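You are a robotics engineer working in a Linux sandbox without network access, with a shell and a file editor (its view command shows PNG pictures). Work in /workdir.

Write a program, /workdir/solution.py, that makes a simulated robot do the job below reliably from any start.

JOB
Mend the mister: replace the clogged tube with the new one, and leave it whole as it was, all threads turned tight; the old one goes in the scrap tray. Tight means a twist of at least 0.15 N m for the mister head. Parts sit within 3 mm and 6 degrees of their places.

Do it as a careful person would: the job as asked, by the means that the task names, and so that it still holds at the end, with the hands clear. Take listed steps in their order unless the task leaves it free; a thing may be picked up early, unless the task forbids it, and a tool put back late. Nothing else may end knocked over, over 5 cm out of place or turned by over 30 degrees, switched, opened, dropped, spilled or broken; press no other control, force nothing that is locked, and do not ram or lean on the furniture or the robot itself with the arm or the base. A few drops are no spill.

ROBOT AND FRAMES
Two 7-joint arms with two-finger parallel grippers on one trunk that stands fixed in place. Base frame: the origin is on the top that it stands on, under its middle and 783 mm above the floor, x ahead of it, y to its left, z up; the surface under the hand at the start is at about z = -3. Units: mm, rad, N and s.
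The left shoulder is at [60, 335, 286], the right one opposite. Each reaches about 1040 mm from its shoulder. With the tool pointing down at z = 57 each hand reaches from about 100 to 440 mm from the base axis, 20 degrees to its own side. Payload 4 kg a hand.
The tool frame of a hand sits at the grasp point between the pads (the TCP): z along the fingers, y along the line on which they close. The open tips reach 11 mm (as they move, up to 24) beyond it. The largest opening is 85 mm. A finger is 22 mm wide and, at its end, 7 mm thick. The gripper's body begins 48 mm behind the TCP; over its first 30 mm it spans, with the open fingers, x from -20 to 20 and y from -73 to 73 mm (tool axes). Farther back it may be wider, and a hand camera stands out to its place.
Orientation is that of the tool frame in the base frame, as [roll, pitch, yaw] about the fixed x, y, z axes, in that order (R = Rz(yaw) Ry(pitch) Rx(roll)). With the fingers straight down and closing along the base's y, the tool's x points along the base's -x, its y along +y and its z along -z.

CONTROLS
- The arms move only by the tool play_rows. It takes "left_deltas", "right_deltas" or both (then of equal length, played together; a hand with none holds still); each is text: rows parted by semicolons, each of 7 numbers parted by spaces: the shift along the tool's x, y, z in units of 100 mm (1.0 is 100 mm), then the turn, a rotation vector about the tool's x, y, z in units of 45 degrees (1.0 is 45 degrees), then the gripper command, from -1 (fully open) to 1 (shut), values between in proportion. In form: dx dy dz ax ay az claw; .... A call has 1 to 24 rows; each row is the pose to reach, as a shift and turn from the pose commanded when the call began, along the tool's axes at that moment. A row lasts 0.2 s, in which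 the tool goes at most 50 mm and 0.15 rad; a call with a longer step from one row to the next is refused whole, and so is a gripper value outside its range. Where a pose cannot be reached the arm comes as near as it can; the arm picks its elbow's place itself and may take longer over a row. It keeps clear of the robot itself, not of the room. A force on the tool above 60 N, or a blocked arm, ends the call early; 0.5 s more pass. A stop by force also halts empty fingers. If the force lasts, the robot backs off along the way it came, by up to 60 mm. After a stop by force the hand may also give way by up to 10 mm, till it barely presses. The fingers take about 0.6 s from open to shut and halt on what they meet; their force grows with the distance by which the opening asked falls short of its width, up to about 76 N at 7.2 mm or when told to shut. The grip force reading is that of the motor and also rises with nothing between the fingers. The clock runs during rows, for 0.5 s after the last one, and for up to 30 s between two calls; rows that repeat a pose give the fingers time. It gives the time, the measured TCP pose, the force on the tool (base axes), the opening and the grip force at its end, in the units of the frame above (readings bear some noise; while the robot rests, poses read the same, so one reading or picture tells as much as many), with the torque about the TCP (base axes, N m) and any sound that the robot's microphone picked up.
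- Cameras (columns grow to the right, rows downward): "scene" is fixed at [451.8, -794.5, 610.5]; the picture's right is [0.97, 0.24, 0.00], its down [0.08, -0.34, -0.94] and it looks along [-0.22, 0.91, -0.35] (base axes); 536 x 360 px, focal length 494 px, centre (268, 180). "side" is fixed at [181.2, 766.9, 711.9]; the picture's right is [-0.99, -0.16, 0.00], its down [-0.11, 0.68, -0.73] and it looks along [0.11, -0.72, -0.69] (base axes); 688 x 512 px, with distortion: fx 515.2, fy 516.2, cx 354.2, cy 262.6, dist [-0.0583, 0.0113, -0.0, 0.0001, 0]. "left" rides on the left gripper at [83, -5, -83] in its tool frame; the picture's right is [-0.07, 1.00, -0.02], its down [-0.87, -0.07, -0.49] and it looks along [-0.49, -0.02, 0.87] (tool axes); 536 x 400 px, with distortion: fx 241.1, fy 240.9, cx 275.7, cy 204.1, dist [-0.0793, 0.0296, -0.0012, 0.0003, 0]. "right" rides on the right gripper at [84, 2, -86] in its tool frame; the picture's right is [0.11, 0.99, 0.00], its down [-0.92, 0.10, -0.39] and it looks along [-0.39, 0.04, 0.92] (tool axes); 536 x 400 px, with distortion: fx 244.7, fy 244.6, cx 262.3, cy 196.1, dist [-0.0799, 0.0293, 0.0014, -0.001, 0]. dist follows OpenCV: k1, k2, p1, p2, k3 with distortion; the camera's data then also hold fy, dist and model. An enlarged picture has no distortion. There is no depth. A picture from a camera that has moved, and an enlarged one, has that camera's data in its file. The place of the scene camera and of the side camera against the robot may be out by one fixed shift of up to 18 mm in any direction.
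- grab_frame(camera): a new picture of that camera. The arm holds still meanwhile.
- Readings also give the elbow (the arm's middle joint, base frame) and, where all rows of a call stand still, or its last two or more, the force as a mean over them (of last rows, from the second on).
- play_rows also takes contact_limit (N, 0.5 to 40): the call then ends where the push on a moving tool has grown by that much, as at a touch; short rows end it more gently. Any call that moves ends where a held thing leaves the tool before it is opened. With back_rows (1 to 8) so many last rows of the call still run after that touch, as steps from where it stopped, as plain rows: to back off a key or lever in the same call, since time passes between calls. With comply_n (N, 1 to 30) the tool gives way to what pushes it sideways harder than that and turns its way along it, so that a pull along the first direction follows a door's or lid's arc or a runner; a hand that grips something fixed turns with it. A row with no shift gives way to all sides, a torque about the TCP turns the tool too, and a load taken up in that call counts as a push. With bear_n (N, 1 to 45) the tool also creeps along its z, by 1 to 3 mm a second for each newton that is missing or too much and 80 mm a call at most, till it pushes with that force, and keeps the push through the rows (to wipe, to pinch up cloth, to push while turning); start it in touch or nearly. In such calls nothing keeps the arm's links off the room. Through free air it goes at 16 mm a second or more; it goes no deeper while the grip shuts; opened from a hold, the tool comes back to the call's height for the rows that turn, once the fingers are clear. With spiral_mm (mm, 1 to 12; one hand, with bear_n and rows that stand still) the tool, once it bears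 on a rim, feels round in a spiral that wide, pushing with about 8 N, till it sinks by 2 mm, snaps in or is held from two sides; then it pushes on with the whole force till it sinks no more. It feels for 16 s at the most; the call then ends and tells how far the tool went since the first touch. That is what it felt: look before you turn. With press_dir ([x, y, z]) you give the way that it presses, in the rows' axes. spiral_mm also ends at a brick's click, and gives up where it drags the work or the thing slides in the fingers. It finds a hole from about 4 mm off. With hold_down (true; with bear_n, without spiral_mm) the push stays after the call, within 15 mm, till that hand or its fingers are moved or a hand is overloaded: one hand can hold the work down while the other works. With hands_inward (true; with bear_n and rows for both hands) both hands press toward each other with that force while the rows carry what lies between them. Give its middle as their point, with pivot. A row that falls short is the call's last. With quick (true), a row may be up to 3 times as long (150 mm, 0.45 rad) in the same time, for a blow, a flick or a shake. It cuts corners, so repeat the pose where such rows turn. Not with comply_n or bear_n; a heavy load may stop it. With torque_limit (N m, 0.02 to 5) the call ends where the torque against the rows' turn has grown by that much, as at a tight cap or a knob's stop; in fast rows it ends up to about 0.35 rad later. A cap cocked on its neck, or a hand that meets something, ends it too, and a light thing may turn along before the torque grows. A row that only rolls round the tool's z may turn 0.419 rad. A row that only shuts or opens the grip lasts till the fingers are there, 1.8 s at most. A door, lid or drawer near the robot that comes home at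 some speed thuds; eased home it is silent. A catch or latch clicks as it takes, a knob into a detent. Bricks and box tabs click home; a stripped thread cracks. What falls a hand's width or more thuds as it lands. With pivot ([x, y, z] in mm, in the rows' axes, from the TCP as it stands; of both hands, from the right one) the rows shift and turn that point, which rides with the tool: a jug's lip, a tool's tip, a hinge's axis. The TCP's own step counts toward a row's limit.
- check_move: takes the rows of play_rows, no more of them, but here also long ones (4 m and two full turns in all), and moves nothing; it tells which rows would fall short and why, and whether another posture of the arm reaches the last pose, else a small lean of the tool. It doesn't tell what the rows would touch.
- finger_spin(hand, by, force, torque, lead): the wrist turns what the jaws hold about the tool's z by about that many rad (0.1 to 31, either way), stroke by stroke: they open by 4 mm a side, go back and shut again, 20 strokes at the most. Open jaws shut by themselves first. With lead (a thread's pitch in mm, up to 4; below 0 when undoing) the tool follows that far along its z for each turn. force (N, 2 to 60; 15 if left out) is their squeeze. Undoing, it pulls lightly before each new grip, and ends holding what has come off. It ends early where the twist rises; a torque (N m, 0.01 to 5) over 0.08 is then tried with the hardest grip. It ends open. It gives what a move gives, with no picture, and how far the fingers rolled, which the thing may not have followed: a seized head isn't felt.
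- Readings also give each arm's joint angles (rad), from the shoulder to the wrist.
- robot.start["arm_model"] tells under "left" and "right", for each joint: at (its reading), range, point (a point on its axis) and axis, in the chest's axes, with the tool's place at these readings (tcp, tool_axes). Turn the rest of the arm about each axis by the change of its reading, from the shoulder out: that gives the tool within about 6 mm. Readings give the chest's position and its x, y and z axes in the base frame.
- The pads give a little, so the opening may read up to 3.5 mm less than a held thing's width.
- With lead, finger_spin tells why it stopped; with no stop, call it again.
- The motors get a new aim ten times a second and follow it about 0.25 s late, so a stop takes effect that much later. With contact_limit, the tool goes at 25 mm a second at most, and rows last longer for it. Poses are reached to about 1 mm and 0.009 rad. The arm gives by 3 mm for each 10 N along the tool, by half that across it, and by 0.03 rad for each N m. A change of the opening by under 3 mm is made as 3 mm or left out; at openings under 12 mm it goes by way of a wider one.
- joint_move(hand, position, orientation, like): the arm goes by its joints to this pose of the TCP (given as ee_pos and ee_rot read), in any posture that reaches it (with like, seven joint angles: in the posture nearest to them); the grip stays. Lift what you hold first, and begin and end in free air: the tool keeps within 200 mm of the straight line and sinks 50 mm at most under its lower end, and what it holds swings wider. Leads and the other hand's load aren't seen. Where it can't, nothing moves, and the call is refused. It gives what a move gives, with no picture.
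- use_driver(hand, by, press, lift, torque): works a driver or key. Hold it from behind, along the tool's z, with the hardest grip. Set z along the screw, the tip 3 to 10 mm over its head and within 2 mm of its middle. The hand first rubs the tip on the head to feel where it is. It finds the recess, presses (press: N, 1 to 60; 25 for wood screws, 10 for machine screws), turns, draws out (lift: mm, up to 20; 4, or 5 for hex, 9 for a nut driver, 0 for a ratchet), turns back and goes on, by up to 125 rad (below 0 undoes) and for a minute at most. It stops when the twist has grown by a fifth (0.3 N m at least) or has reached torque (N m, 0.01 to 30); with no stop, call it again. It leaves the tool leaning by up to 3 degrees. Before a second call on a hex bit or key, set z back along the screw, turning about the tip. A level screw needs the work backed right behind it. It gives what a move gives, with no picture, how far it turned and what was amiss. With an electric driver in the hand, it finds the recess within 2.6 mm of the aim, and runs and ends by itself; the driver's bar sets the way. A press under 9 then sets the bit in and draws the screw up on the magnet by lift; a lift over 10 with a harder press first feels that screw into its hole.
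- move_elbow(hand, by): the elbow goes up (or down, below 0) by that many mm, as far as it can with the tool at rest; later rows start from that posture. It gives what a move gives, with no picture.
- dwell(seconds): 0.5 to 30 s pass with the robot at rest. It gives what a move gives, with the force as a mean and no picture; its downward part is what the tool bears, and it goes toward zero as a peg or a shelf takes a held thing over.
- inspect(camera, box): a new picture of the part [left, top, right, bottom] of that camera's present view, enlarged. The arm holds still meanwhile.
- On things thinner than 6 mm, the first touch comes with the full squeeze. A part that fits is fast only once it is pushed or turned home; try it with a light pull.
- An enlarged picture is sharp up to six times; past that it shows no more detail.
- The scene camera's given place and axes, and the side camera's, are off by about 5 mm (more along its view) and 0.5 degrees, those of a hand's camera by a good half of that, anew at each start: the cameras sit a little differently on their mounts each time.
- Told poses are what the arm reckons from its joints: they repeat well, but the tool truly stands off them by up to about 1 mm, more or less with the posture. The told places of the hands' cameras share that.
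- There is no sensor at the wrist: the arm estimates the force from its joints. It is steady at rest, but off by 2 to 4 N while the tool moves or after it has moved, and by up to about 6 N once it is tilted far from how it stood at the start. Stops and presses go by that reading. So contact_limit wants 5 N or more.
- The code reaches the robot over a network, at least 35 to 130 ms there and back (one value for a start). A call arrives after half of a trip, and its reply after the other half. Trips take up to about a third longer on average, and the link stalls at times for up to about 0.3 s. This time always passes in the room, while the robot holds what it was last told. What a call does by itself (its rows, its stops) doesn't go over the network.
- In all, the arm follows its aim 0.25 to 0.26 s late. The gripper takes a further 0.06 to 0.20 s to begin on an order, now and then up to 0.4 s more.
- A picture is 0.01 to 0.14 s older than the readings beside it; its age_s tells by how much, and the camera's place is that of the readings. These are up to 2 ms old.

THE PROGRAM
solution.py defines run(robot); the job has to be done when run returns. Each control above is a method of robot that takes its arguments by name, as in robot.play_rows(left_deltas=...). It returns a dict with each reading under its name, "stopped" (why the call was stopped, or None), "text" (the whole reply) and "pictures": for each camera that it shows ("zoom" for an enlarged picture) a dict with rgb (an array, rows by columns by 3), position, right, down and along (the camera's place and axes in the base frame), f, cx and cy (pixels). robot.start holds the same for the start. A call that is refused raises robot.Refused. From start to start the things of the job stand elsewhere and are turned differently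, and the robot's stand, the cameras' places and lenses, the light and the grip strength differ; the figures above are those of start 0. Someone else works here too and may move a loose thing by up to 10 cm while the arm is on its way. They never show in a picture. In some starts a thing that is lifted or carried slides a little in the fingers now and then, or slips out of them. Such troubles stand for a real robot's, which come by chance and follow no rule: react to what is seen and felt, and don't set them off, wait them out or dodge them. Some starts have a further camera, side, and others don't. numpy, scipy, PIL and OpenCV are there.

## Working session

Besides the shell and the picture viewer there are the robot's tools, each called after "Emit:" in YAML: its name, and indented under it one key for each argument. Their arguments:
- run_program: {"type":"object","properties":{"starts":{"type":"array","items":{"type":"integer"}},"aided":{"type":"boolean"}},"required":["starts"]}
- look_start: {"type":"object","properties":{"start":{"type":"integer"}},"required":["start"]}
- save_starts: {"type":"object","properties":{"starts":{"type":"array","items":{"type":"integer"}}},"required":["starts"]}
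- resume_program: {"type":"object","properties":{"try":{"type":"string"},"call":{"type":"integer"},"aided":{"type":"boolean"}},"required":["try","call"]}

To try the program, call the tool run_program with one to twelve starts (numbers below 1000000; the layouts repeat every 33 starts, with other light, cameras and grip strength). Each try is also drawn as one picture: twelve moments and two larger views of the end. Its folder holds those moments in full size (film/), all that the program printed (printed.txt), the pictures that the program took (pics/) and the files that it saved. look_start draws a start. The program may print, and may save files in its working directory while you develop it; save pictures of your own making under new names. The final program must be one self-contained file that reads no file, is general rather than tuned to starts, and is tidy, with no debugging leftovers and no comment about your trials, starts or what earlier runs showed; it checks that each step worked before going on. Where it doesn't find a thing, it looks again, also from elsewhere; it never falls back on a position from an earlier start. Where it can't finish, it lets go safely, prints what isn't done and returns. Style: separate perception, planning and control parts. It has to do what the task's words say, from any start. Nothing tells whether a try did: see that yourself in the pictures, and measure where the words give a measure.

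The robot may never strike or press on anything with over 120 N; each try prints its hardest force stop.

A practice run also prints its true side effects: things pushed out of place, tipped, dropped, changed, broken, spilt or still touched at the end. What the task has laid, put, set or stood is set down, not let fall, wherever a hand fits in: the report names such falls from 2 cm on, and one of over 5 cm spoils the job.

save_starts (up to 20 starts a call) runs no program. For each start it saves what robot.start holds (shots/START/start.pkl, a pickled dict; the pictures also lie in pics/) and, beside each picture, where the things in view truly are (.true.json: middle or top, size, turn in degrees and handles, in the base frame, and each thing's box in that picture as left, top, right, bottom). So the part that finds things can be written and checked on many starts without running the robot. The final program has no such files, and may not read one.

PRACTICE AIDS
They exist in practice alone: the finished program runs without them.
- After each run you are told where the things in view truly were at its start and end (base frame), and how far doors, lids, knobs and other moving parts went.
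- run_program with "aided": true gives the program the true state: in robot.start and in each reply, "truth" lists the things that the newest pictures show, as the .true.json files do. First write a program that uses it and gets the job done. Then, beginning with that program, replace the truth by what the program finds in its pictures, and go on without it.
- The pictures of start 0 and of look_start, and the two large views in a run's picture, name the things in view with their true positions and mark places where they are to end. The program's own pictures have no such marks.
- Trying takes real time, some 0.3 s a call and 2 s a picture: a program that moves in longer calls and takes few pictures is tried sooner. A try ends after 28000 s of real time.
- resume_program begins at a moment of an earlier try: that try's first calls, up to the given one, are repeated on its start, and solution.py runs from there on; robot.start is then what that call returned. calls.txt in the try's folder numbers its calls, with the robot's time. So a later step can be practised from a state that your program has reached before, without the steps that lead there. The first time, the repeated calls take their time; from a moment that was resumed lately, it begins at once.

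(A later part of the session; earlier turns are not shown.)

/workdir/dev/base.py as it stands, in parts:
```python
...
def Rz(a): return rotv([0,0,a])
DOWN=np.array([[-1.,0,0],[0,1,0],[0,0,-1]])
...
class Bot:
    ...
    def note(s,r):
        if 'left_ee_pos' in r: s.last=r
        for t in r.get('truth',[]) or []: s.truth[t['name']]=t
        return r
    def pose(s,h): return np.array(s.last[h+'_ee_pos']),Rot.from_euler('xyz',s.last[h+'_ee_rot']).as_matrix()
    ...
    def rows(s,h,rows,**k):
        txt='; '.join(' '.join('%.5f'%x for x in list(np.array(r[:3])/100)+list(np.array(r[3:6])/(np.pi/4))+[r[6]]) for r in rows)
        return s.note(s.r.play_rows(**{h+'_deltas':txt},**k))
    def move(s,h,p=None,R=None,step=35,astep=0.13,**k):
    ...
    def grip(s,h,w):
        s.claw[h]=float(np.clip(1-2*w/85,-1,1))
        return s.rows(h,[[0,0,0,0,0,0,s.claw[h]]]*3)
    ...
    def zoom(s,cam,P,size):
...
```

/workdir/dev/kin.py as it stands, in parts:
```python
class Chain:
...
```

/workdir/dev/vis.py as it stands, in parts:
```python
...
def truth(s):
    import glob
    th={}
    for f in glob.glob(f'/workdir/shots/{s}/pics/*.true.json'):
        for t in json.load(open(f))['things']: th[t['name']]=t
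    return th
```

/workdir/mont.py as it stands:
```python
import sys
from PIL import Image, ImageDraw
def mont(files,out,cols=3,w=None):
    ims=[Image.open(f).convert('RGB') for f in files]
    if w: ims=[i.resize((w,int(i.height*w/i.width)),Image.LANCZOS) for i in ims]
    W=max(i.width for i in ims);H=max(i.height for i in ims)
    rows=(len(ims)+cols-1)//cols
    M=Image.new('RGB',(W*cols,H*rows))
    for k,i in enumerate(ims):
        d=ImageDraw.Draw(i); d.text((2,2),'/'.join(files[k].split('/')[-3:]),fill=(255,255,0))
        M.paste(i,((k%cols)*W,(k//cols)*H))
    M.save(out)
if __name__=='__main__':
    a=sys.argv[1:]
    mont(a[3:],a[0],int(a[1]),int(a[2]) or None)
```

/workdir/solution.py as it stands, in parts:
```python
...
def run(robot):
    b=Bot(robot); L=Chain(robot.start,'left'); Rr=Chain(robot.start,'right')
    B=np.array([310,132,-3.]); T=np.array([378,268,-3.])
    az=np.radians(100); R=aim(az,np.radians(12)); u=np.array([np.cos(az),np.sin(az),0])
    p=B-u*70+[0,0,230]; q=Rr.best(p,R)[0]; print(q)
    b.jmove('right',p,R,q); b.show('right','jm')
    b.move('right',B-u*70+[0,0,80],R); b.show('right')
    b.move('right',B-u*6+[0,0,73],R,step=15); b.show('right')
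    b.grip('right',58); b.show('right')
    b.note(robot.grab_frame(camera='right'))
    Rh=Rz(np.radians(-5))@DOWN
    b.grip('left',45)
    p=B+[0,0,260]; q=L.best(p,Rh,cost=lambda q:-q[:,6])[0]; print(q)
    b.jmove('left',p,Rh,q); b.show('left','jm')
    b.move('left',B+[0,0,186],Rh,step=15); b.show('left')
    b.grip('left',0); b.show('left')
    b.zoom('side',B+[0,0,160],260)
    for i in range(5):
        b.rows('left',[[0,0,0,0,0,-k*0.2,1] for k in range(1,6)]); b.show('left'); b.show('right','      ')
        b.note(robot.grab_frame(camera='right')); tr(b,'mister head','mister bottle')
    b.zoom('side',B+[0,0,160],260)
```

View /tmp/m.png

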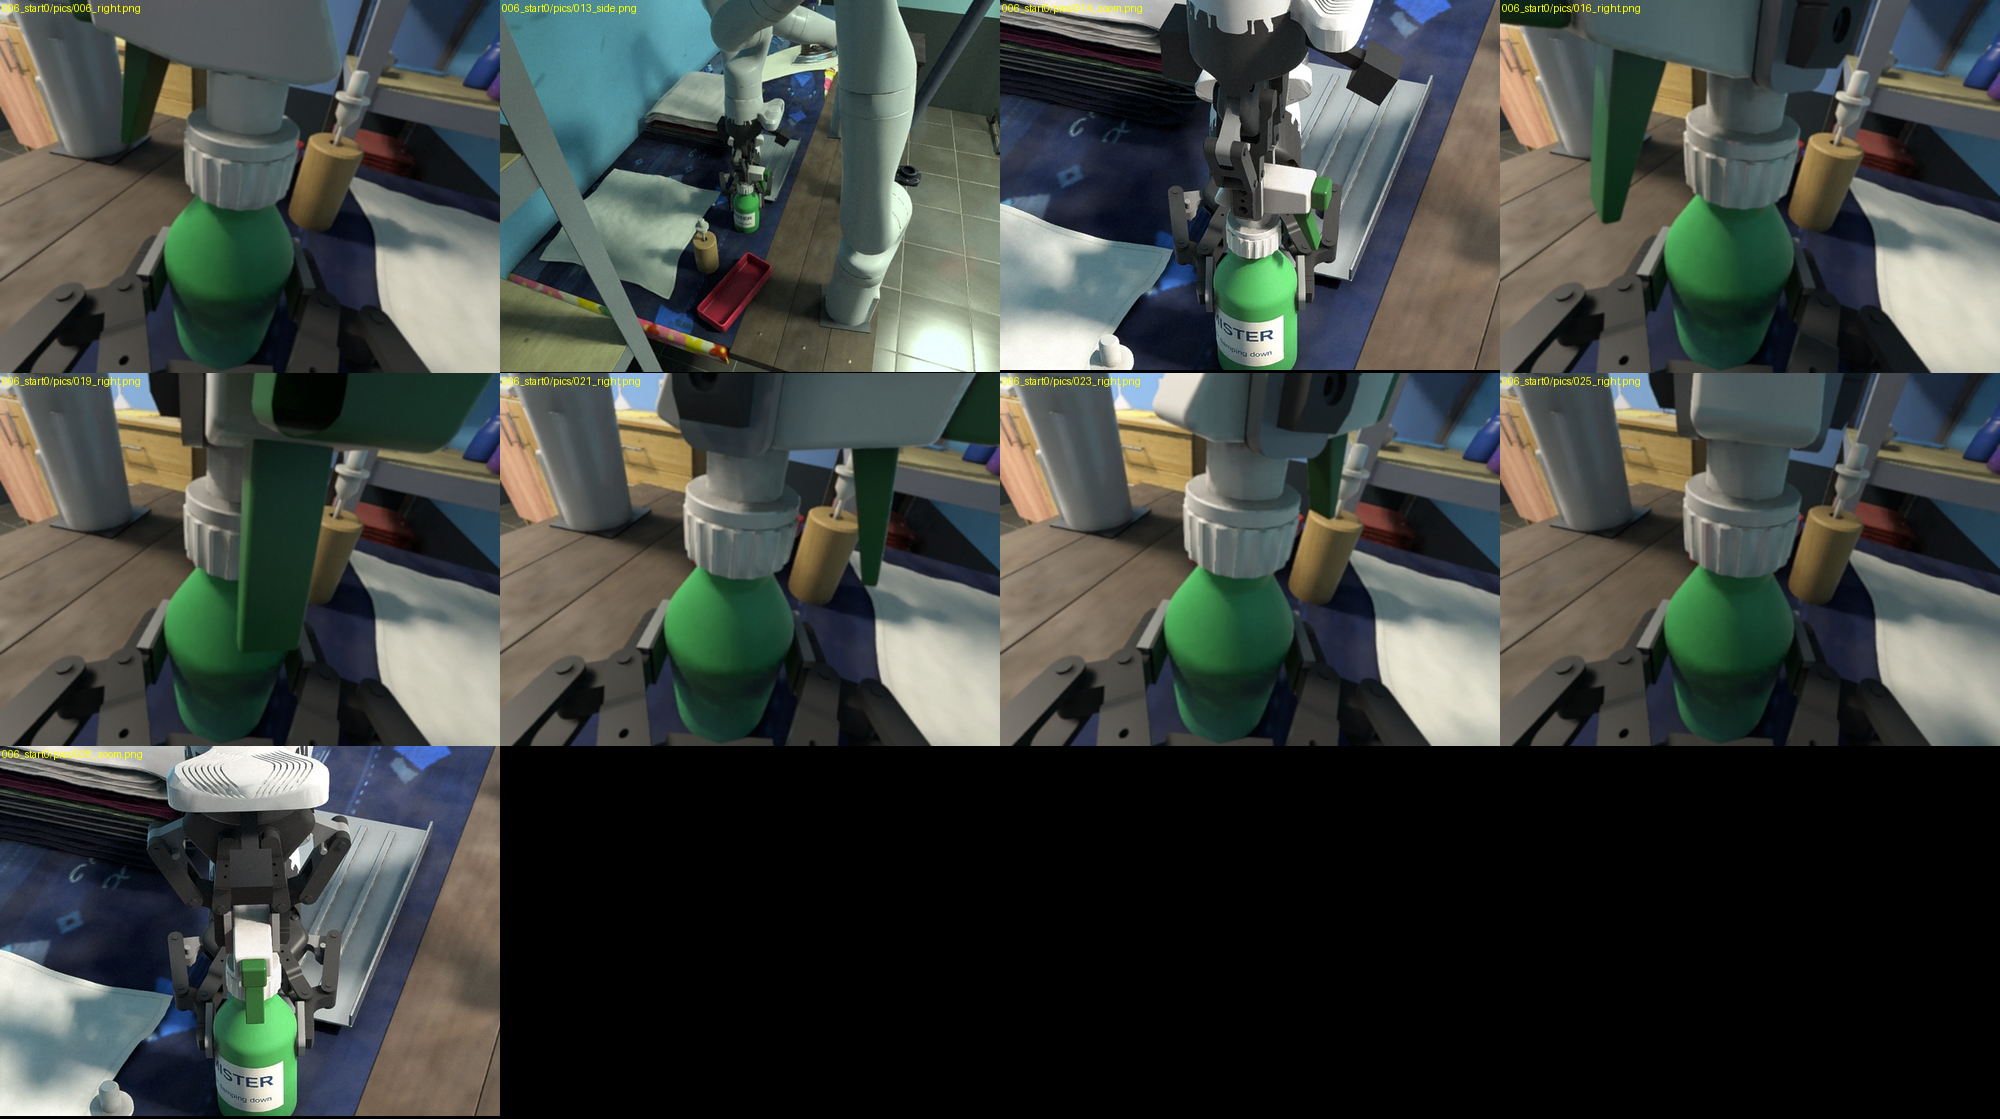

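```bash
cd /workdir; cat >> dev/base.py <<'E'
def tr(b,*names):
    for n in names:
        t=b.truth.get(n)
        if t: print('    ',n,t['centre'],t['size'],t['yaw'],t['tilt'],t['foot_top_z'])
def brief(s,h,tag=''):
    r=s.last
    print(tag,h[0],r[h+'_ee_pos'],'yaw %.2f'%r[h+'_ee_rot'][2],'F',r[h+'_contact_force'],'M',r[h+'_moment'],'w',r[h+'_grip_width'],'g',r[h+'_gripper_force'],'q7',r[h+'_joint angles'][6],[l for l in r['text'].split('\n') if not l.startswith(('left_','right_','chest','t:','left joints','right joints'))])
Bot.brief=brief
E
cat > dev/e4.py <<'E'
def run(robot):
    b=Bot(robot)
    print(robot.start.keys())
    b.note(robot.dwell(seconds=0.5))
    b.claw={'left':1,'right':1-2*58/85}
    B=np.array([310,132.4,-3.]); T=np.array([378,268,-3.])
    for k in range(3):
        p,R=b.pose('left')
        b.grip('left',42); b.move('left',[310,132.4,p[2]+35])
        b.rows('left',[[0,0,0,0,0,j*np.pi/8,b.claw['left']] for j in range(1,9)])
        b.move('left',[310,132.4,p[2]],step=15); b.grip('left',0); b.brief('left','regrip')
        for i in range(3):
            b.rows('left',[[0,0,-j*3.4/30,0,0,-j*np.pi/15,1] for j in range(1,6)]); b.brief('left')
            z0=b.pose('left')[0][2]
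            b.rows('left',[[0,0,-j,0,0,0,1] for j in (1,2,3,3,3)]); b.brief('left','   pull'); b.brief('right','     ')
            b.note(robot.grab_frame(camera='right')); tr(b,'mister head','mister bottle')
            if b.truth['mister head']['centre'][2]-b.truth['mister bottle']['centre'][2]>91+(k*3+i+1)*.57+2: break
            b.rows('left',[[0,0,j,0,0,0,1] for j in (1,2,3)])
        else: continue
        break
E
cat dev/base.py dev/kin.py dev/e4.py > solution.py
```

```text
(no output)
```

Emit:
resume_program:
  try: "006_start0"
  call: 22
  aided: true

```text
start 0: the program ran to its end; ended at 91 s after 34 calls; force stops 0; side effects: ms bottle is still touched; ms head is still touched; picture: runs/007_start0/film.png
truly, at the start (base frame, mm): mister bottle middle [310.0, 132.0, 66.0], turned 161.0 degrees; new tube middle [378.0, 268.0, 78.0], turned -28.0 degrees; mister head middle [295.0, 134.0, 154.0], turned -5.0 degrees; scrap top [297.0, 335.0, 1.0], turned -116.0 degrees; tube holder middle [378.0, 268.0, 43.0], turned -114.0 degrees; scrap tray middle [297.0, 335.0, 13.0], turned -116.0 degrees; iron rest middle [287.0, -99.0, 11.0], turned -99.0 degrees; lid middle [756.0, 572.0, 382.0], turned -115.0 degrees; lint roller middle [549.0, 742.0, 141.0], turned -121.0 degrees; white napkin middle [600.0, 168.0, -2.0], its own corners [[439.0, 373.0, -2.0], [403.0, 27.0, -2.0], [743.0, -21.0, -1.0], [780.0, 324.0, -2.0]], 100% lying open
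truly, at the end (base frame, mm): mister bottle middle [311.0, 133.0, 66.0], turned 161.0 degrees; new tube middle [378.0, 268.0, 78.0], turned -28.0 degrees; mister head middle [307.0, 148.0, 163.0], turned -78.0 degrees; scrap top [297.0, 335.0, 1.0], turned -116.0 degrees; tube holder middle [378.0, 268.0, 43.0], turned -114.0 degrees; scrap tray middle [297.0, 335.0, 13.0], turned -116.0 degrees; iron rest middle [287.0, -99.0, 11.0], turned -99.0 degrees; white napkin middle [600.0, 168.0, -2.0], its own corners [[439.0, 373.0, -2.0], [403.0, 27.0, -2.0], [743.0, -21.0, -1.0], [780.0, 324.0, -2.0]], 100% lying open
yaw 0.73 F [-0.7, 3.9, 2.7] M [-0.21, -0.39, -0.04] w 25.6 g 75.7 q7 -1.738 []
   pull l [310.2, 133.1, 187.5] yaw 0.73 F [0.6, 3.4, -7.6] M [-0.56, -0.16, 0.0] w 25.6 g 76.4 q7 -1.735 []
      r [311.0, 126.4, 71.7] yaw 1.75 F [-2.3, -0.4, 2.1] M [0.89, -0.03, -0.09] w 61.9 g 29.7 q7 0.202 []
     mister head [299.0, 123.0, 159.0] [79.0, 39.0, 64.0] 42.0 0 [127.0, 191.0]
     mister bottle [311.0, 133.0, 67.0] [62.0, 62.0, 137.0] 160.0 0 [-2.0, 136.0]
 l [310.0, 132.0, 186.6] yaw 1.77 F [-2.1, 5.2, 1.1] M [-0.98, -0.4, -0.01] w 25.6 g 76.2 q7 -2.658 []
   pull l [310.0, 131.9, 187.9] yaw 1.77 F [-0.5, 2.1, -6.2] M [0.16, -0.2, -0.06] w 25.6 g 75.7 q7 -2.656 []
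      r [311.0, 126.3, 71.6] yaw 1.76 F [-1.9, -1.2, 4.0] M [-0.1, -0.16, -0.03] w 61.9 g 29.1 q7 0.202 []
     mister head [313.0, 117.0, 160.0] [79.0, 39.0, 64.0] 101.0 0 [127.0, 192.0]
     mister bottle [311.0, 133.0, 67.0] [62.0, 62.0, 137.0] 160.0 1 [-2.0, 136.0]
regrip l [309.6, 132.8, 187.6] yaw -1.37 F [1.5, 2.5, 1.4] M [-0.38, -0.35, -0.01] w 25.6 g 75.8 q7 -0.339 []
 l [309.9, 132.8, 187.9] yaw -0.32 F [-1.0, 4.0, 1.5] M [-0.63, -0.22, -0.13] w 25.6 g 75.7 q7 -1.133 []
   pull l [309.9, 133.1, 188.9] yaw -0.32 F [-1.3, 3.7, -4.5] M [-0.6, -0.25, -0.12] w 25.6 g 75.4 q7 -1.127 []
      r [311.0, 126.7, 71.4] yaw 1.74 F [-0.7, 0.3, 3.4] M [0.26, -0.02, -0.02] w 61.9 g 29.1 q7 0.197 []
     mister head [325.0, 128.0, 160.0] [79.0, 39.0, 64.0] 162.0 0 [128.0, 192.0]
     mister bottle [311.0, 133.0, 67.0] [62.0, 62.0, 137.0] 160.0 0 [-2.0, 135.0]
 l [309.8, 132.1, 188.3] yaw 0.73 F [-0.6, 0.3, 0.0] M [-0.03, -0.07, -0.02] w 25.6 g 75.4 q7 -1.902 []
   pull l [309.5, 132.7, 189.7] yaw 0.73 F [-0.5, -2.1, -8.2] M [0.08, -0.16, -0.1] w 25.6 g 75.5 q7 -1.894 []
      r [311.1, 126.7, 71.7] yaw 1.74 F [-1.0, 2.2, 4.6] M [0.0, -0.17, 0.07] w 61.9 g 28.9 q7 0.197 []
     mister head [322.0, 143.0, 161.0] [79.0, 39.0, 64.0] -138.0 0 [129.0, 193.0]
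     mister bottle [311.0, 133.0, 67.0] [62.0, 62.0, 137.0] 161.0 0 [-1.0, 136.0]
 l [310.2, 132.6, 188.5] yaw 1.77 F [-0.3, 2.4, 0.3] M [-0.35, -0.05, -0.09] w 25.6 g 75.9 q7 -2.751 []
   pull l [310.0, 132.2, 191.7] yaw 1.77 F [-0.7, 1.7, -0.1] M [-0.27, -0.12, -0.12] w 25.6 g 75.6 q7 -2.744 []
      r [311.0, 126.4, 70.4] yaw 1.75 F [0.7, 0.8, 0.3] M [0.31, 0.13, 0.2] w 61.9 g 29.1 q7 0.199 []
     mister head [307.0, 148.0, 163.0] [79.0, 39.0, 64.0] -78.0 0 [131.0, 195.0]
     mister bottle [311.0, 133.0, 66.0] [62.0, 62.0, 137.0] 161.0 0 [-3.0, 134.0]
```

```bash
cd /workdir; tail -3 runs/007_start0/calls.txt; head -3 runs/007_start0/printed.txt; cat > dev/e5.py <<'E'
def run(robot):
    b=Bot(robot)
    b.note(robot.dwell(seconds=0.5))
    b.claw={'left':1,'right':1-2*58/85}
    B=np.array([310.3,132.4,-3.]); T=np.array([378,268,-3.])
    p,R=b.pose('left')
    b.move('left',p+[0,0,45],step=8); b.brief('left')
    b.note(robot.grab_frame(camera='right')); print([t for t in b.truth.values() if 'tube' in t['name']])
    b.zoom('side',B+[0,0,160],120)
    b.move('left',[200,170,p[2]+45],Rz(np.radians(200))@DOWN)
    b.move('left',[200,170,p[2]-122]); b.brief('left')
    b.move('left',[200,170,p[2]-140],step=2,contact_limit=6); b.brief('left')
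    b.grip('left',45)
    b.move('left',[200,170,p[2]+45]); 
    b.zoom('side',[200,170,30],120); tr(b,'mister head')
    b.zoom('right',B+[0,0,138],50)
    b.move('left',B+[0,0,220]); b.grip('left',30)
    b.zoom('left',B+[0,0,138],50)
    b.move('left',B+[0,0,140+25+2],step=10); b.brief('left')
    b.grip('left',0); b.brief('left')
    for i in range(5):
        b.rows('left',[[0,0,-j,0,0,0,1] for j in (1,2,3,3)]); b.brief('left','pull');b.brief('right','   ')
    b.note(robot.grab_frame(camera='right'))
    b.move('left',B+[0,0,167+140],step=20); b.brief('left')
    b.note(robot.grab_frame(camera='right'));b.note(robot.grab_frame(camera='left'))
    b.zoom('side',B+[0,0,210],190)
    print([t for t in b.truth.values() if 'clog' in t['name']])
E
cat dev/base.py dev/kin.py dev/e5.py > solution.py
```

```text
54 89.0 s play_rows
55 90.5 s play_rows
56 90.6 s grab_frame
dict_keys(['stopped', 'text', 't', 'left_ee_pos', 'left_ee_rot', 'left_contact_force', 'left_moment', 'left_grip_width', 'left_gripper_force', 'left_joint angles', 'left_elbow', 'right_ee_pos', 'right_ee_rot', 'right_contact_force', 'right_moment', 'right_grip_width', 'right_gripper_force', 'right_joint angles', 'right_elbow', 'chest position', 'chest axes', '3.24 times; it has an f, cx and cy of its own', 'truth', 'pictures', 'arm_model'])
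regrip l [309.8, 131.8, 185.1] yaw -1.37 F [0.8, 2.8, 1.9] M [-0.24, -0.36, 0.05] w 25.6 g 76.1 q7 -0.157 []
 l [310.4, 132.6, 185.7] yaw -0.32 F [0.8, 4.2, 0.6] M [-0.61, -0.26, -0.03] w 25.6 g 75.6 q7 -0.923 []
```

Emit:
resume_program:
  try: "007_start0"
  call: 56
  aided: true

```text
start 0: the program ran to its end; ended at 121 s after 29 calls; force stops 0; side effects: ms bottle is still touched; ms old is still touched; picture: runs/008_start0/film.png
truly, at the start (base frame, mm): mister bottle middle [310.0, 132.0, 66.0], turned 161.0 degrees; new tube middle [378.0, 268.0, 78.0], turned -28.0 degrees; mister head middle [295.0, 134.0, 154.0], turned -5.0 degrees; scrap top [297.0, 335.0, 1.0], turned -116.0 degrees; tube holder middle [378.0, 268.0, 43.0], turned -114.0 degrees; scrap tray middle [297.0, 335.0, 13.0], turned -116.0 degrees; iron rest middle [287.0, -99.0, 11.0], turned -99.0 degrees; lid middle [756.0, 572.0, 382.0], turned -115.0 degrees; lint roller middle [549.0, 742.0, 141.0], turned -121.0 degrees; white napkin middle [600.0, 168.0, -2.0], its own corners [[439.0, 373.0, -2.0], [403.0, 27.0, -2.0], [743.0, -21.0, -1.0], [780.0, 324.0, -2.0]], 100% lying open
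truly, at the end (base frame, mm): mister bottle middle [311.0, 133.0, 66.0], turned 161.0 degrees; new tube middle [378.0, 268.0, 78.0], turned -28.0 degrees; mister head middle [218.0, 175.0, 29.0], turned -156.0 degrees; clogged tube middle [311.0, 132.0, 222.0], turned 160.0 degrees; scrap top [297.0, 335.0, 1.0], turned -116.0 degrees; tube holder middle [378.0, 268.0, 43.0], turned -114.0 degrees; scrap tray middle [297.0, 335.0, 13.0], turned -116.0 degrees; iron rest middle [287.0, -99.0, 11.0], turned -99.0 degrees; white napkin middle [600.0, 168.0, -2.0], its own corners [[439.0, 373.0, -2.0], [403.0, 27.0, -2.0], [743.0, -21.0, -1.0], [780.0, 324.0, -2.0]], 100% lying open
 l [309.9, 132.6, 237.2] yaw 1.77 F [0.3, 1.3, 0.3] M [-0.25, 0.01, -0.18] w 25.6 g 75.9 q7 -2.637 []
[{'name': 'new tube', 'centre': [378.0, 268.0, 78.0], 'size': [28.0, 28.0, 149.0], 'yaw': -28.0, 'tilt': 0, 'foot_top_z': [3.0, 152.0]}, {'name': 'tube holder', 'centre': [378.0, 268.0, 43.0], 'size': [51.0, 51.0, 92.0], 'yaw': -114.0, 'tilt': 0, 'foot_top_z': [-3.0, 89.0]}, {'name': 'clogged tube', 'centre': [310.0, 133.0, 82.0], 'size': [28.0, 28.0, 149.0], 'yaw': 161.0, 'tilt': 0, 'foot_top_z': [8.0, 157.0]}]
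 l [201.8, 169.4, 69.5] yaw 0.35 F [0.4, 3.0, -0.9] M [-0.56, 0.06, 0.02] w 25.6 g 76.2 q7 0.351 []
 l [202.3, 168.4, 66.2] yaw 0.35 F [0.4, 2.1, 0.0] M [-0.38, -0.02, -0.02] w 25.6 g 76.8 q7 0.372 ['left hand out of reach, approached as far as the arm can: row 3 (row 3: joint 4 at its end (1 is at the shoulder); short by 3.0 mm and 0.0 rad)']
     mister head [218.0, 175.0, 29.0] [79.0, 39.0, 64.0] -156.0 0 [-3.0, 61.0]
 l [310.2, 132.7, 164.0] yaw 0.35 F [-0.5, 1.0, 0.1] M [-0.16, -0.12, 0.01] w 30.1 g 0.1 q7 -0.019 []
 l [310.3, 132.7, 164.1] yaw 0.35 F [-0.5, 1.0, 0.2] M [-0.15, -0.11, 0.01] w 12.8 g 75.8 q7 -0.019 []
pull l [310.7, 132.3, 167.5] yaw 0.35 F [0.0, 1.2, -0.1] M [-0.23, -0.11, -0.16] w 12.8 g 75.2 q7 -0.024 []
    r [311.2, 126.5, 70.3] yaw 1.74 F [0.3, 0.7, 0.1] M [0.3, 0.15, 0.17] w 61.9 g 28.4 q7 0.199 []
pull l [310.6, 132.7, 169.7] yaw 0.35 F [0.1, 2.1, -0.6] M [-0.37, -0.09, -0.14] w 12.8 g 75.2 q7 -0.028 []
    r [311.2, 126.5, 70.3] yaw 1.74 F [0.1, 0.9, 0.2] M [0.29, 0.15, 0.14] w 61.9 g 28.8 q7 0.199 []
pull l [310.6, 132.8, 173.1] yaw 0.35 F [0.0, 2.5, -1.0] M [-0.42, -0.01, -0.2] w 12.8 g 76.1 q7 -0.035 []
    r [311.2, 126.5, 70.3] yaw 1.74 F [0.1, 0.9, 0.2] M [0.29, 0.16, 0.13] w 61.9 g 28.3 q7 0.199 []
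pull l [310.0, 132.4, 176.2] yaw 0.35 F [-0.7, 3.0, -1.7] M [-0.45, -0.08, -0.25] w 12.8 g 75.4 q7 -0.04 []
    r [311.2, 126.5, 70.3] yaw 1.74 F [0.1, 0.7, 0.1] M [0.3, 0.15, 0.14] w 61.9 g 28.6 q7 0.199 []
pull l [309.9, 132.6, 179.2] yaw 0.35 F [-1.0, 2.2, -1.6] M [-0.33, -0.21, -0.18] w 12.8 g 75.7 q7 -0.045 []
    r [311.2, 126.5, 70.3] yaw 1.74 F [0.0, 0.7, 0.2] M [0.31, 0.13, 0.12] w 61.9 g 28.5 q7 0.199 []
 l [310.2, 132.1, 304.9] yaw 0.35 F [-0.7, 2.1, -1.3] M [-0.36, -0.09, -0.22] w 12.4 g 75.7 q7 -0.204 []
[{'name': 'clogged tube', 'centre': [311.0, 132.0, 222.0], 'size': [28.0, 28.0, 149.0], 'yaw': 160.0, 'tilt': 0, 'foot_top_z': [148.0, 297.0]}]
```

```bash
cd /workdir; d=$(ls -d runs/* | tail -1); head -9 $d/printed.txt; python3 mont.py /tmp/m.png 4 500 $(ls $d/pics/*.png | tail -9)
```

```text
 l [309.9, 132.6, 237.2] yaw 1.77 F [0.3, 1.3, 0.3] M [-0.25, 0.01, -0.18] w 25.6 g 75.9 q7 -2.637 []
[{'name': 'new tube', 'centre': [378.0, 268.0, 78.0], 'size': [28.0, 28.0, 149.0], 'yaw': -28.0, 'tilt': 0, 'foot_top_z': [3.0, 152.0]}, {'name': 'tube holder', 'centre': [378.0, 268.0, 43.0], 'size': [51.0, 51.0, 92.0], 'yaw': -114.0, 'tilt': 0, 'foot_top_z': [-3.0, 89.0]}, {'name': 'clogged tube', 'centre': [310.0, 133.0, 82.0], 'size': [28.0, 28.0, 149.0], 'yaw': 161.0, 'tilt': 0, 'foot_top_z': [8.0, 157.0]}]
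 l [201.8, 169.4, 69.5] yaw 0.35 F [0.4, 3.0, -0.9] M [-0.56, 0.06, 0.02] w 25.6 g 76.2 q7 0.351 []
 l [202.3, 168.4, 66.2] yaw 0.35 F [0.4, 2.1, 0.0] M [-0.38, -0.02, -0.02] w 25.6 g 76.8 q7 0.372 ['left hand out of reach, approached as far as the arm can: row 3 (row 3: joint 4 at its end (1 is at the shoulder); short by 3.0 mm and 0.0 rad)']
     mister head [218.0, 175.0, 29.0] [79.0, 39.0, 64.0] -156.0 0 [-3.0, 61.0]
 l [310.2, 132.7, 164.0] yaw 0.35 F [-0.5, 1.0, 0.1] M [-0.16, -0.12, 0.01] w 30.1 g 0.1 q7 -0.019 []
 l [310.3, 132.7, 164.1] yaw 0.35 F [-0.5, 1.0, 0.2] M [-0.15, -0.11, 0.01] w 12.8 g 75.8 q7 -0.019 []
pull l [310.7, 132.3, 167.5] yaw 0.35 F [0.0, 1.2, -0.1] M [-0.23, -0.11, -0.16] w 12.8 g 75.2 q7 -0.024 []
    r [311.2, 126.5, 70.3] yaw 1.74 F [0.3, 0.7, 0.1] M [0.3, 0.15, 0.17] w 61.9 g 28.4 q7 0.199 []
```

View /tmp/m.png

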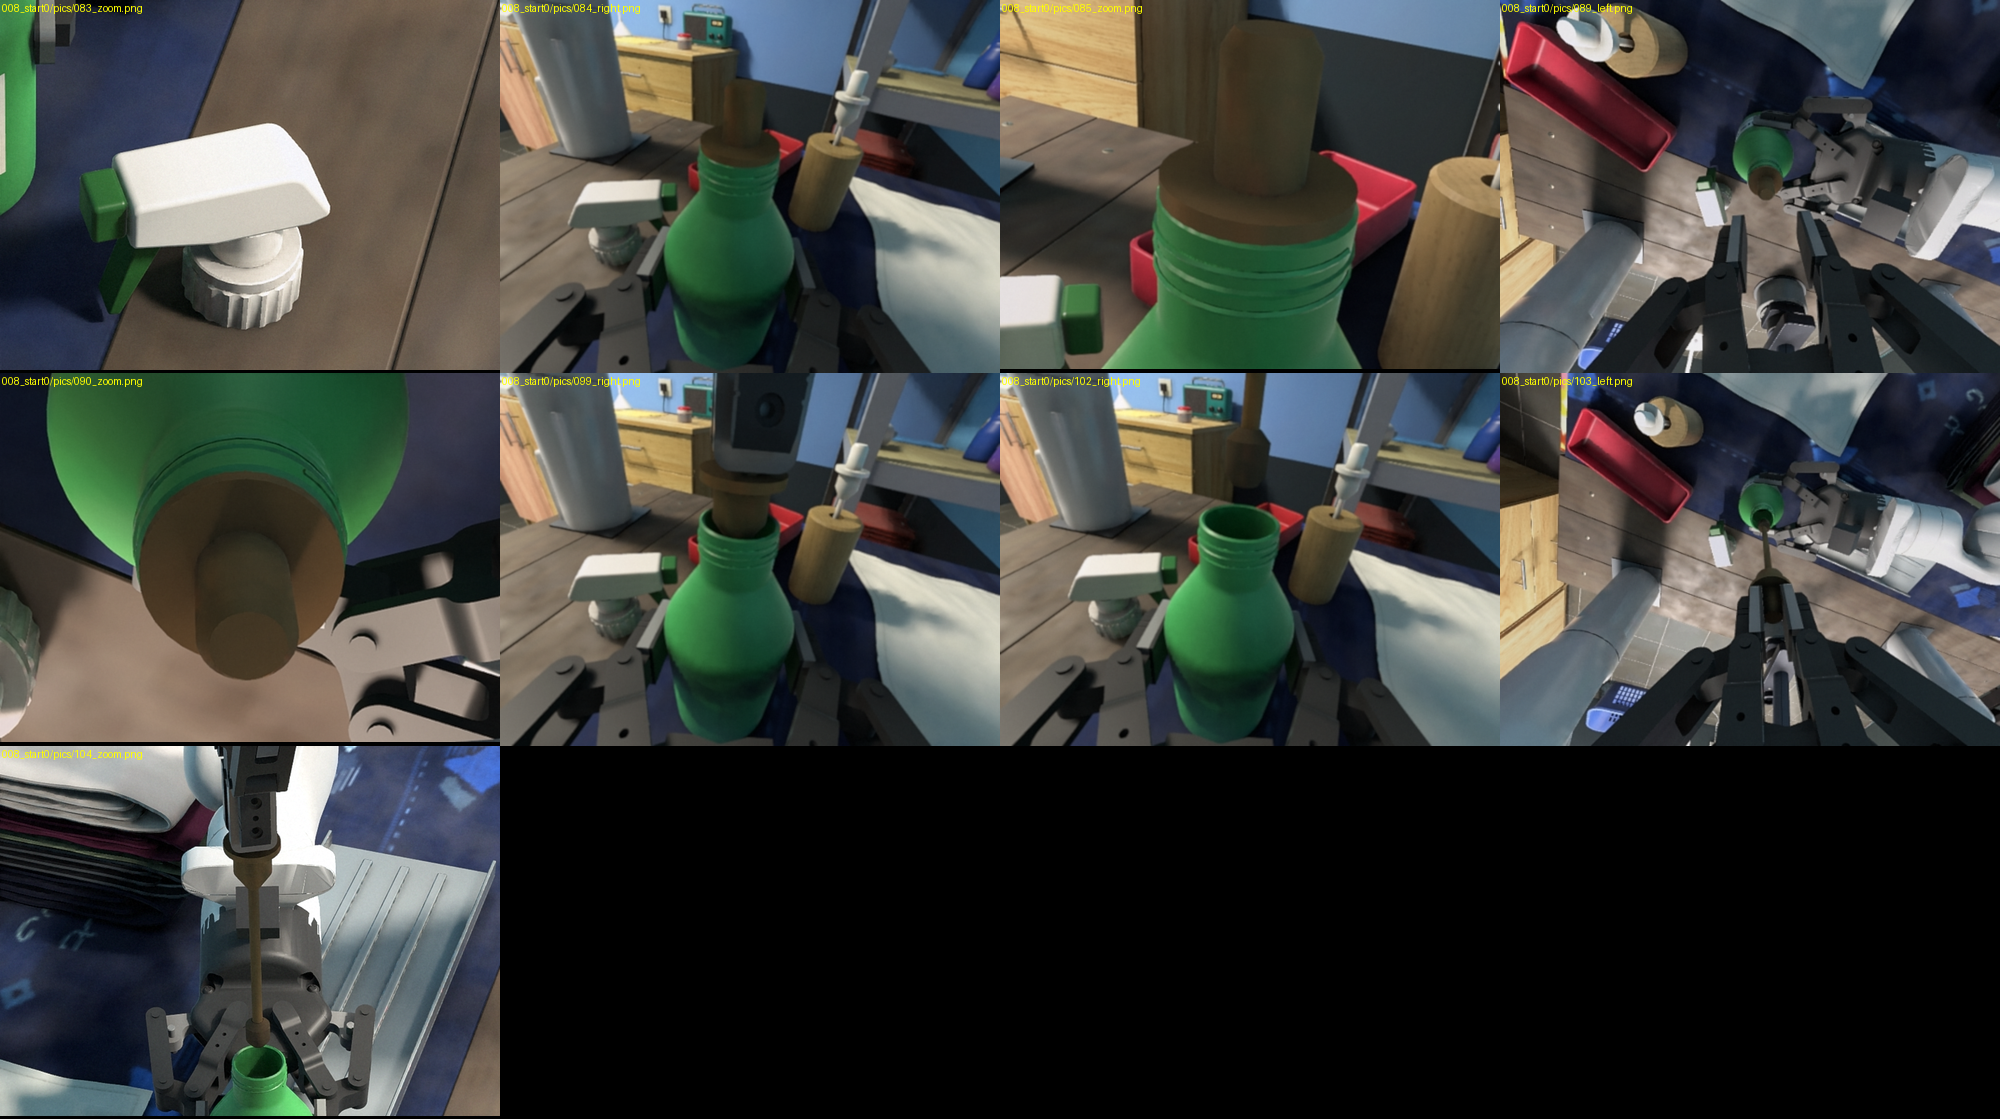

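```bash
cd /workdir; tail -1 runs/008_start0/calls.txt; cat > dev/e6.py <<'E'
def run(robot):
    b=Bot(robot); L=Chain(robot.start,'left')
    b.note(robot.dwell(seconds=0.5))
    b.claw={'left':1,'right':1-2*58/85}
    B=np.array([310.3,132.4,-3.]); T=np.array([378,268,-3.])
    b.move('left',B+[0,0,167+132]); b.zoom('right',B+[0,0,150],60)
    b.move('left',B+[0,0,175],step=20)
    b.move('left',B+[0,0,160],step=2,contact_limit=6); b.brief('left','seat')
    b.grip('left',45); b.move('left',B+[0,0,240])
    Rh=Rz(np.radians(-156))@DOWN
    H=np.array([218,175,-3])+15.5*np.array([np.cos(np.radians(-156)),np.sin(np.radians(-156)),0])
    b.move('left',H+[0,0,240],Rh); b.move('left',H+[0,0,69],Rh); b.grip('left',0); b.brief('left','head')
    b.move('left',H+[0,0,245],Rh); b.move('left',B+[0,0,245],Rh)
    b.rows('left',[[0,0,0,0,0,-j*.4,1] for j in range(1,7)])
    b.move('left',B+[0,0,215],step=8); b.brief('left')
    b.note(robot.grab_frame(camera='right')); tr(b,'mister head','mister bottle')
    b.move('left',B+[0,0,190],step=1.5,contact_limit=6); b.brief('left','touch')
    b.note(robot.grab_frame(camera='right')); tr(b,'mister head')
    for i in range(5):
        b.rows('left',[[0,0,0,0,0,j*np.pi/15,1] for j in range(1,6)],bear_n=5); b.brief('left')
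        b.note(robot.grab_frame(camera='right')); tr(b,'mister head')
E
cat dev/base.py dev/kin.py dev/e6.py > solution.py; sed -i "s/b=Bot(robot); L=Chain(robot.start,'left')/b=Bot(robot)/" solution.py
```

```text
85 121.1 s inspect
```

Emit:
resume_program:
  try: "008_start0"
  call: 85
  aided: true

```text
start 0: the program ran to its end; ended at 156 s after 28 calls; force stops 0; side effects: ms bottle is still touched; ms head is still touched; picture: runs/009_start0/film.png
truly, at the start (base frame, mm): mister bottle middle [310.0, 132.0, 66.0], turned 161.0 degrees; new tube middle [378.0, 268.0, 78.0], turned -28.0 degrees; mister head middle [295.0, 134.0, 154.0], turned -5.0 degrees; scrap top [297.0, 335.0, 1.0], turned -116.0 degrees; tube holder middle [378.0, 268.0, 43.0], turned -114.0 degrees; scrap tray middle [297.0, 335.0, 13.0], turned -116.0 degrees; iron rest middle [287.0, -99.0, 11.0], turned -99.0 degrees; lid middle [756.0, 572.0, 382.0], turned -115.0 degrees; lint roller middle [549.0, 742.0, 141.0], turned -121.0 degrees; white napkin middle [600.0, 168.0, -2.0], its own corners [[439.0, 373.0, -2.0], [403.0, 27.0, -2.0], [743.0, -21.0, -1.0], [780.0, 324.0, -2.0]], 100% lying open
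truly, at the end (base frame, mm): mister bottle middle [311.0, 132.0, 66.0], turned 161.0 degrees; new tube middle [378.0, 268.0, 78.0], turned -28.0 degrees; mister head middle [299.0, 122.0, 157.0], turned 41.0 degrees; clogged tube middle [311.0, 132.0, 82.0], turned 160.0 degrees; scrap top [297.0, 335.0, 1.0], turned -116.0 degrees; tube holder middle [378.0, 268.0, 43.0], turned -114.0 degrees; scrap tray middle [297.0, 335.0, 13.0], turned -116.0 degrees; iron rest middle [287.0, -99.0, 11.0], turned -99.0 degrees; white napkin middle [600.0, 168.0, -2.0], its own corners [[439.0, 373.0, -2.0], [403.0, 27.0, -2.0], [743.0, -21.0, -1.0], [780.0, 324.0, -2.0]], 100% lying open
seat l [309.7, 132.2, 164.0] yaw 0.35 F [-0.5, 1.5, 0.7] M [-0.23, -0.01, -0.07] w 12.4 g 76.1 q7 -0.021 ["stopped in row 6 (left hand): the force on the tool changed by as much as was asked; the commanded pose now lies on the row's line, as far along as the tool got"]
head l [203.0, 169.1, 65.9] yaw 0.42 F [-0.4, 1.7, 0.1] M [-0.35, -0.17, -0.04] w 25.9 g 75.4 q7 0.218 []
 l [310.9, 132.1, 212.7] yaw 2.82 F [-1.8, 3.7, 0.1] M [-0.61, -0.26, 0.11] w 25.6 g 76.1 q7 -2.133 []
     mister head [297.0, 137.0, 176.0] [79.0, 39.0, 64.0] -19.0 1 [143.0, 209.0]
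     mister bottle [311.0, 133.0, 66.0] [62.0, 62.0, 137.0] 161.0 0 [-3.0, 134.0]
touch l [310.3, 132.8, 195.9] yaw 2.82 F [-2.2, 1.3, 0.2] M [-0.25, -0.39, -0.12] w 25.6 g 75.6 q7 -2.159 ["stopped in row 14 (left hand): the force on the tool changed by as much as was asked; the commanded pose now lies on the row's line, as far along as the tool got"]
     mister head [296.0, 138.0, 160.0] [79.0, 39.0, 64.0] -19.0 0 [127.0, 192.0]
 l [310.0, 132.3, 195.4] yaw 1.77 F [0.0, 0.9, 5.0] M [-0.22, 0.08, -0.03] w 25.6 g 75.6 q7 -1.297 []
     mister head [308.0, 148.0, 159.0] [79.0, 39.0, 64.0] -79.0 0 [127.0, 191.0]
 l [309.8, 132.7, 195.2] yaw 0.72 F [-2.2, 2.1, 2.9] M [0.11, -0.09, -0.14] w 25.6 g 75.8 q7 -0.464 []
     mister head [323.0, 143.0, 158.0] [79.0, 39.0, 64.0] -139.0 0 [126.0, 191.0]
 l [309.5, 133.0, 194.7] yaw -0.32 F [-3.0, 2.6, 7.3] M [-0.33, -0.11, 0.03] w 25.6 g 75.4 q7 0.321 []
     mister head [325.0, 128.0, 158.0] [79.0, 39.0, 64.0] 161.0 0 [126.0, 190.0]
 l [310.1, 133.0, 194.0] yaw -1.37 F [0.0, 1.7, -1.5] M [-0.22, -0.09, -0.05] w 25.6 g 75.8 q7 1.176 []
     mister head [314.0, 117.0, 157.0] [79.0, 39.0, 64.0] 101.0 0 [125.0, 190.0]
 l [310.2, 132.8, 193.5] yaw -2.42 F [1.9, 3.1, 5.6] M [-0.23, 0.32, -0.11] w 25.6 g 75.7 q7 2.112 []
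     mister head [299.0, 122.0, 157.0] [79.0, 39.0, 64.0] 41.0 0 [125.0, 189.0]
```

```bash
cd /workdir; tail -1 runs/009_start0/calls.txt; cat > dev/e7.py <<'E'
def run(robot):
    b=Bot(robot)
    b.note(robot.dwell(seconds=0.5))
    b.claw={'left':1,'right':1-2*58/85}
    for k in range(3):
        p,R=b.pose('left')
        b.grip('left',42); b.move('left',[310.2,132.5,p[2]+35])
        b.rows('left',[[0,0,0,0,0,-j*np.pi/8,b.claw['left']] for j in range(1,9)])
        b.move('left',[310.2,132.5,186-1.5*k],step=15); b.grip('left',0); b.brief('left','regrip')
        r=b.rows('left',[[0,0,j*3/48,0,0,j*np.pi/24,1] for j in range(1,25)],torque_limit=0.3); b.brief('left')
        b.note(robot.grab_frame(camera='right')); tr(b,'mister head','mister bottle')
    for i in range(6):
        b.note(robot.dwell(seconds=0.5)); b.brief('left');b.brief('right','  ')
        b.note(robot.grab_frame(camera='right')); tr(b,'mister head','mister bottle')
        b.rows('left',[[0,0,0,0,0,j*.02,1] for j in range(1,4)])
E
cat dev/base.py dev/kin.py dev/e7.py > solution.py
```

```text
113 156.2 s grab_frame
```

Emit:
resume_program:
  try: "009_start0"
  call: 113
  aided: true

```text
start 0: the program ran to its end; ended at 212 s after 40 calls; force stops 0; side effects: ms bottle is still touched; ms head is still touched; picture: runs/010_start0/film.png
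truly, at the start (base frame, mm): mister bottle middle [310.0, 132.0, 66.0], turned 161.0 degrees; new tube middle [378.0, 268.0, 78.0], turned -28.0 degrees; mister head middle [295.0, 134.0, 154.0], turned -5.0 degrees; scrap top [297.0, 335.0, 1.0], turned -116.0 degrees; tube holder middle [378.0, 268.0, 43.0], turned -114.0 degrees; scrap tray middle [297.0, 335.0, 13.0], turned -116.0 degrees; iron rest middle [287.0, -99.0, 11.0], turned -99.0 degrees; lid middle [756.0, 572.0, 382.0], turned -115.0 degrees; lint roller middle [549.0, 742.0, 141.0], turned -121.0 degrees; white napkin middle [600.0, 168.0, -2.0], its own corners [[439.0, 373.0, -2.0], [403.0, 27.0, -2.0], [743.0, -21.0, -1.0], [780.0, 324.0, -2.0]], 100% lying open
truly, at the end (base frame, mm): mister bottle middle [313.0, 130.0, 66.0], turned 142.0 degrees; new tube middle [378.0, 268.0, 78.0], turned -28.0 degrees; mister head middle [318.0, 146.0, 153.0], turned -111.0 degrees; clogged tube middle [313.0, 130.0, 83.0], turned 141.0 degrees; scrap top [297.0, 335.0, 1.0], turned -116.0 degrees; tube holder middle [378.0, 268.0, 43.0], turned -114.0 degrees; scrap tray middle [297.0, 335.0, 13.0], turned -116.0 degrees; iron rest middle [287.0, -99.0, 11.0], turned -99.0 degrees; white napkin middle [600.0, 168.0, -2.0], its own corners [[439.0, 373.0, -2.0], [403.0, 27.0, -2.0], [743.0, -21.0, -1.0], [780.0, 324.0, -2.0]], 100% lying open
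.813 ['stopped in row 20 (left hand): the torque grew by the amount asked; the commanded pose is now the measured one']
     mister head [313.0, 149.0, 153.0] [79.0, 39.0, 64.0] -93.0 1 [120.0, 185.0]
     mister bottle [312.0, 133.0, 66.0] [62.0, 62.0, 137.0] 158.0 1 [-3.0, 135.0]
 l [310.6, 132.8, 182.7] yaw -1.62 F [-1.7, 2.3, -0.1] M [-0.25, -0.32, -0.11] w 25.6 g 75.9 q7 1.812 []
   r [312.7, 126.0, 70.5] yaw 1.74 F [-1.4, 1.6, -2.1] M [0.29, 0.01, -0.18] w 61.9 g 28.9 q7 0.22 []
     mister head [313.0, 149.0, 153.0] [79.0, 39.0, 64.0] -93.0 1 [120.0, 185.0]
     mister bottle [312.0, 133.0, 66.0] [62.0, 62.0, 137.0] 158.0 1 [-3.0, 135.0]
 l [311.3, 133.1, 182.6] yaw -1.66 F [-0.8, 1.7, 0.4] M [-0.27, -0.17, 0.59] w 25.6 g 75.6 q7 1.843 []
   r [313.1, 127.0, 70.4] yaw 1.73 F [-3.3, 0.6, -1.9] M [0.32, -0.15, -0.93] w 61.9 g 29.2 q7 0.237 []
     mister head [314.0, 149.0, 153.0] [79.0, 39.0, 64.0] -95.0 1 [120.0, 185.0]
     mister bottle [313.0, 133.0, 66.0] [62.0, 62.0, 137.0] 157.0 1 [-3.0, 135.0]
 l [311.2, 132.5, 182.8] yaw -1.69 F [1.3, 2.3, 0.3] M [-0.15, -0.1, 1.42] w 25.6 g 75.9 q7 1.862 []
   r [313.3, 126.2, 70.5] yaw 1.71 F [-4.9, -0.1, 0.0] M [0.29, 0.04, -1.79] w 61.9 g 28.7 q7 0.272 []
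     mister head [314.0, 148.0, 153.0] [79.0, 39.0, 64.0] -97.0 1 [120.0, 185.0]
     mister bottle [313.0, 133.0, 66.0] [62.0, 62.0, 137.0] 156.0 1 [-3.0, 135.0]
 l [311.8, 132.7, 182.9] yaw -1.76 F [2.4, 0.9, 0.5] M [-0.67, -0.04, 1.33] w 25.6 g 75.7 q7 1.918 []
   r [313.7, 127.4, 70.5] yaw 1.72 F [-3.9, 2.2, -0.9] M [0.33, -0.02, -1.69] w 61.6 g 27.9 q7 0.265 []
     mister head [316.0, 148.0, 153.0] [79.0, 39.0, 64.0] -100.0 1 [120.0, 185.0]
     mister bottle [314.0, 132.0, 66.0] [62.0, 62.0, 137.0] 152.0 1 [-3.0, 135.0]
 l [311.4, 131.5, 182.7] yaw -1.82 F [2.5, -0.6, 0.2] M [-0.74, -0.11, 0.9] w 25.6 g 75.8 q7 1.965 []
   r [312.8, 128.3, 70.6] yaw 1.72 F [-4.6, 3.6, -2.1] M [0.53, -0.09, -1.32] w 61.2 g 23.0 q7 0.258 []
     mister head [316.0, 147.0, 153.0] [79.0, 39.0, 64.0] -104.0 1 [120.0, 185.0]
     mister bottle [313.0, 131.0, 66.0] [62.0, 62.0, 137.0] 148.0 1 [-3.0, 135.0]
 l [311.0, 131.1, 183.0] yaw -1.89 F [2.0, -2.1, 0.2] M [-0.82, 0.13, 0.62] w 25.6 g 76.3 q7 2.018 []
   r [312.5, 128.8, 70.8] yaw 1.73 F [-3.3, 5.0, -2.1] M [0.46, -0.16, -1.04] w 59.9 g 17.0 q7 0.246 []
     mister head [317.0, 146.0, 153.0] [79.0, 39.0, 64.0] -108.0 1 [120.0, 186.0]
     mister bottle [313.0, 130.0, 66.0] [62.0, 62.0, 137.0] 144.0 1 [-3.0, 136.0]
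```

```bash
cd /workdir; d=$(ls -d runs/* | tail -1); head -18 $d/printed.txt
```

```text
regrip l [309.9, 132.8, 186.2] yaw 0.73 F [-0.6, 2.5, 0.4] M [-0.41, -0.11, -0.02] w 25.6 g 76.2 q7 -0.183 []
 l [309.6, 132.4, 184.8] yaw -2.41 F [0.8, 1.8, 1.0] M [0.1, 0.46, -0.13] w 25.6 g 75.3 q7 2.283 []
     mister head [322.0, 143.0, 155.0] [79.0, 39.0, 64.0] -138.0 1 [123.0, 188.0]
     mister bottle [311.0, 132.0, 66.0] [62.0, 62.0, 137.0] 161.0 1 [-3.0, 135.0]
regrip l [309.9, 132.8, 184.7] yaw 0.73 F [-1.2, 2.2, 3.0] M [-0.27, -0.1, -0.04] w 25.6 g 74.9 q7 -0.138 []
 l [309.7, 132.7, 183.4] yaw -2.42 F [-1.7, -0.8, -0.1] M [-0.22, -0.09, -0.07] w 25.6 g 75.7 q7 2.339 []
     mister head [299.0, 123.0, 154.0] [79.0, 39.0, 64.0] 41.0 1 [121.0, 186.0]
     mister bottle [311.0, 132.0, 66.0] [62.0, 62.0, 137.0] 161.0 0 [-3.0, 135.0]
regrip l [310.3, 133.2, 183.5] yaw 0.73 F [-1.1, 0.8, 1.5] M [-0.19, -0.19, -0.04] w 25.6 g 75.9 q7 -0.094 []
 l [310.8, 132.9, 182.7] yaw -1.62 F [-2.2, 2.0, 0.1] M [-0.29, -0.29, -0.04] w 25.6 g 76.0 q7 1.813 ['stopped in row 20 (left hand): the torque grew by the amount asked; the commanded pose is now the measured one']
     mister head [313.0, 149.0, 153.0] [79.0, 39.0, 64.0] -93.0 1 [120.0, 185.0]
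     mister bottle [312.0, 133.0, 66.0] [62.0, 62.0, 137.0] 158.0 1 [-3.0, 135.0]
 l [310.6, 132.8, 182.7] yaw -1.62 F [-1.7, 2.3, -0.1] M [-0.25, -0.32, -0.11] w 25.6 g 75.9 q7 1.812 []
   r [312.7, 126.0, 70.5] yaw 1.74 F [-1.4, 1.6, -2.1] M [0.29, 0.01, -0.18] w 61.9 g 28.9 q7 0.22 []
     mister head [313.0, 149.0, 153.0] [79.0, 39.0, 64.0] -93.0 1 [120.0, 185.0]
     mister bottle [312.0, 133.0, 66.0] [62.0, 62.0, 137.0] 158.0 1 [-3.0, 135.0]
 l [311.3, 133.1, 182.6] yaw -1.66 F [-0.8, 1.7, 0.4] M [-0.27, -0.17, 0.59] w 25.6 g 75.6 q7 1.843 []
   r [313.1, 127.0, 70.4] yaw 1.73 F [-3.3, 0.6, -1.9] M [0.32, -0.15, -0.93] w 61.9 g 29.2 q7 0.237 []
```

```bash
cd /workdir; sed -n 132,142p runs/010_start0/calls.txt; cat > dev/e8.py <<'E'
def run(robot):
    b=Bot(robot)
    b.note(robot.dwell(seconds=0.5))
    b.claw={'left':1,'right':1-2*58/85}
    def st(a):
        r=b.rows('left',[[0,0,0,0,0,a,1]]*2); print(r['left_ee_rot'][2],r['left_moment'][2],r['right_moment'][2],r['right_ee_rot'][2],[l for l in r['text'].split('\n') if not l.startswith(('left','right','chest','t:'))],end=' | ')
    for i in range(16): st(-0.012)
    b.note(robot.grab_frame(camera='right')); tr(b,'mister head','mister bottle')
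    b.grip('right',0); b.brief('right')
    for i in range(26): st(0.012 if i<14 else .04)
    b.note(robot.grab_frame(camera='right')); tr(b,'mister head','mister bottle')
E
cat dev/base.py dev/kin.py dev/e8.py > solution.py
```

```text
132 191.9 s play_rows
133 193.5 s play_rows
134 198.4 s play_rows
135 198.4 s grab_frame
136 199.5 s dwell
137 199.6 s grab_frame
138 200.8 s play_rows
139 201.8 s dwell
140 201.9 s grab_frame
141 203.1 s play_rows
142 204.2 s dwell
```

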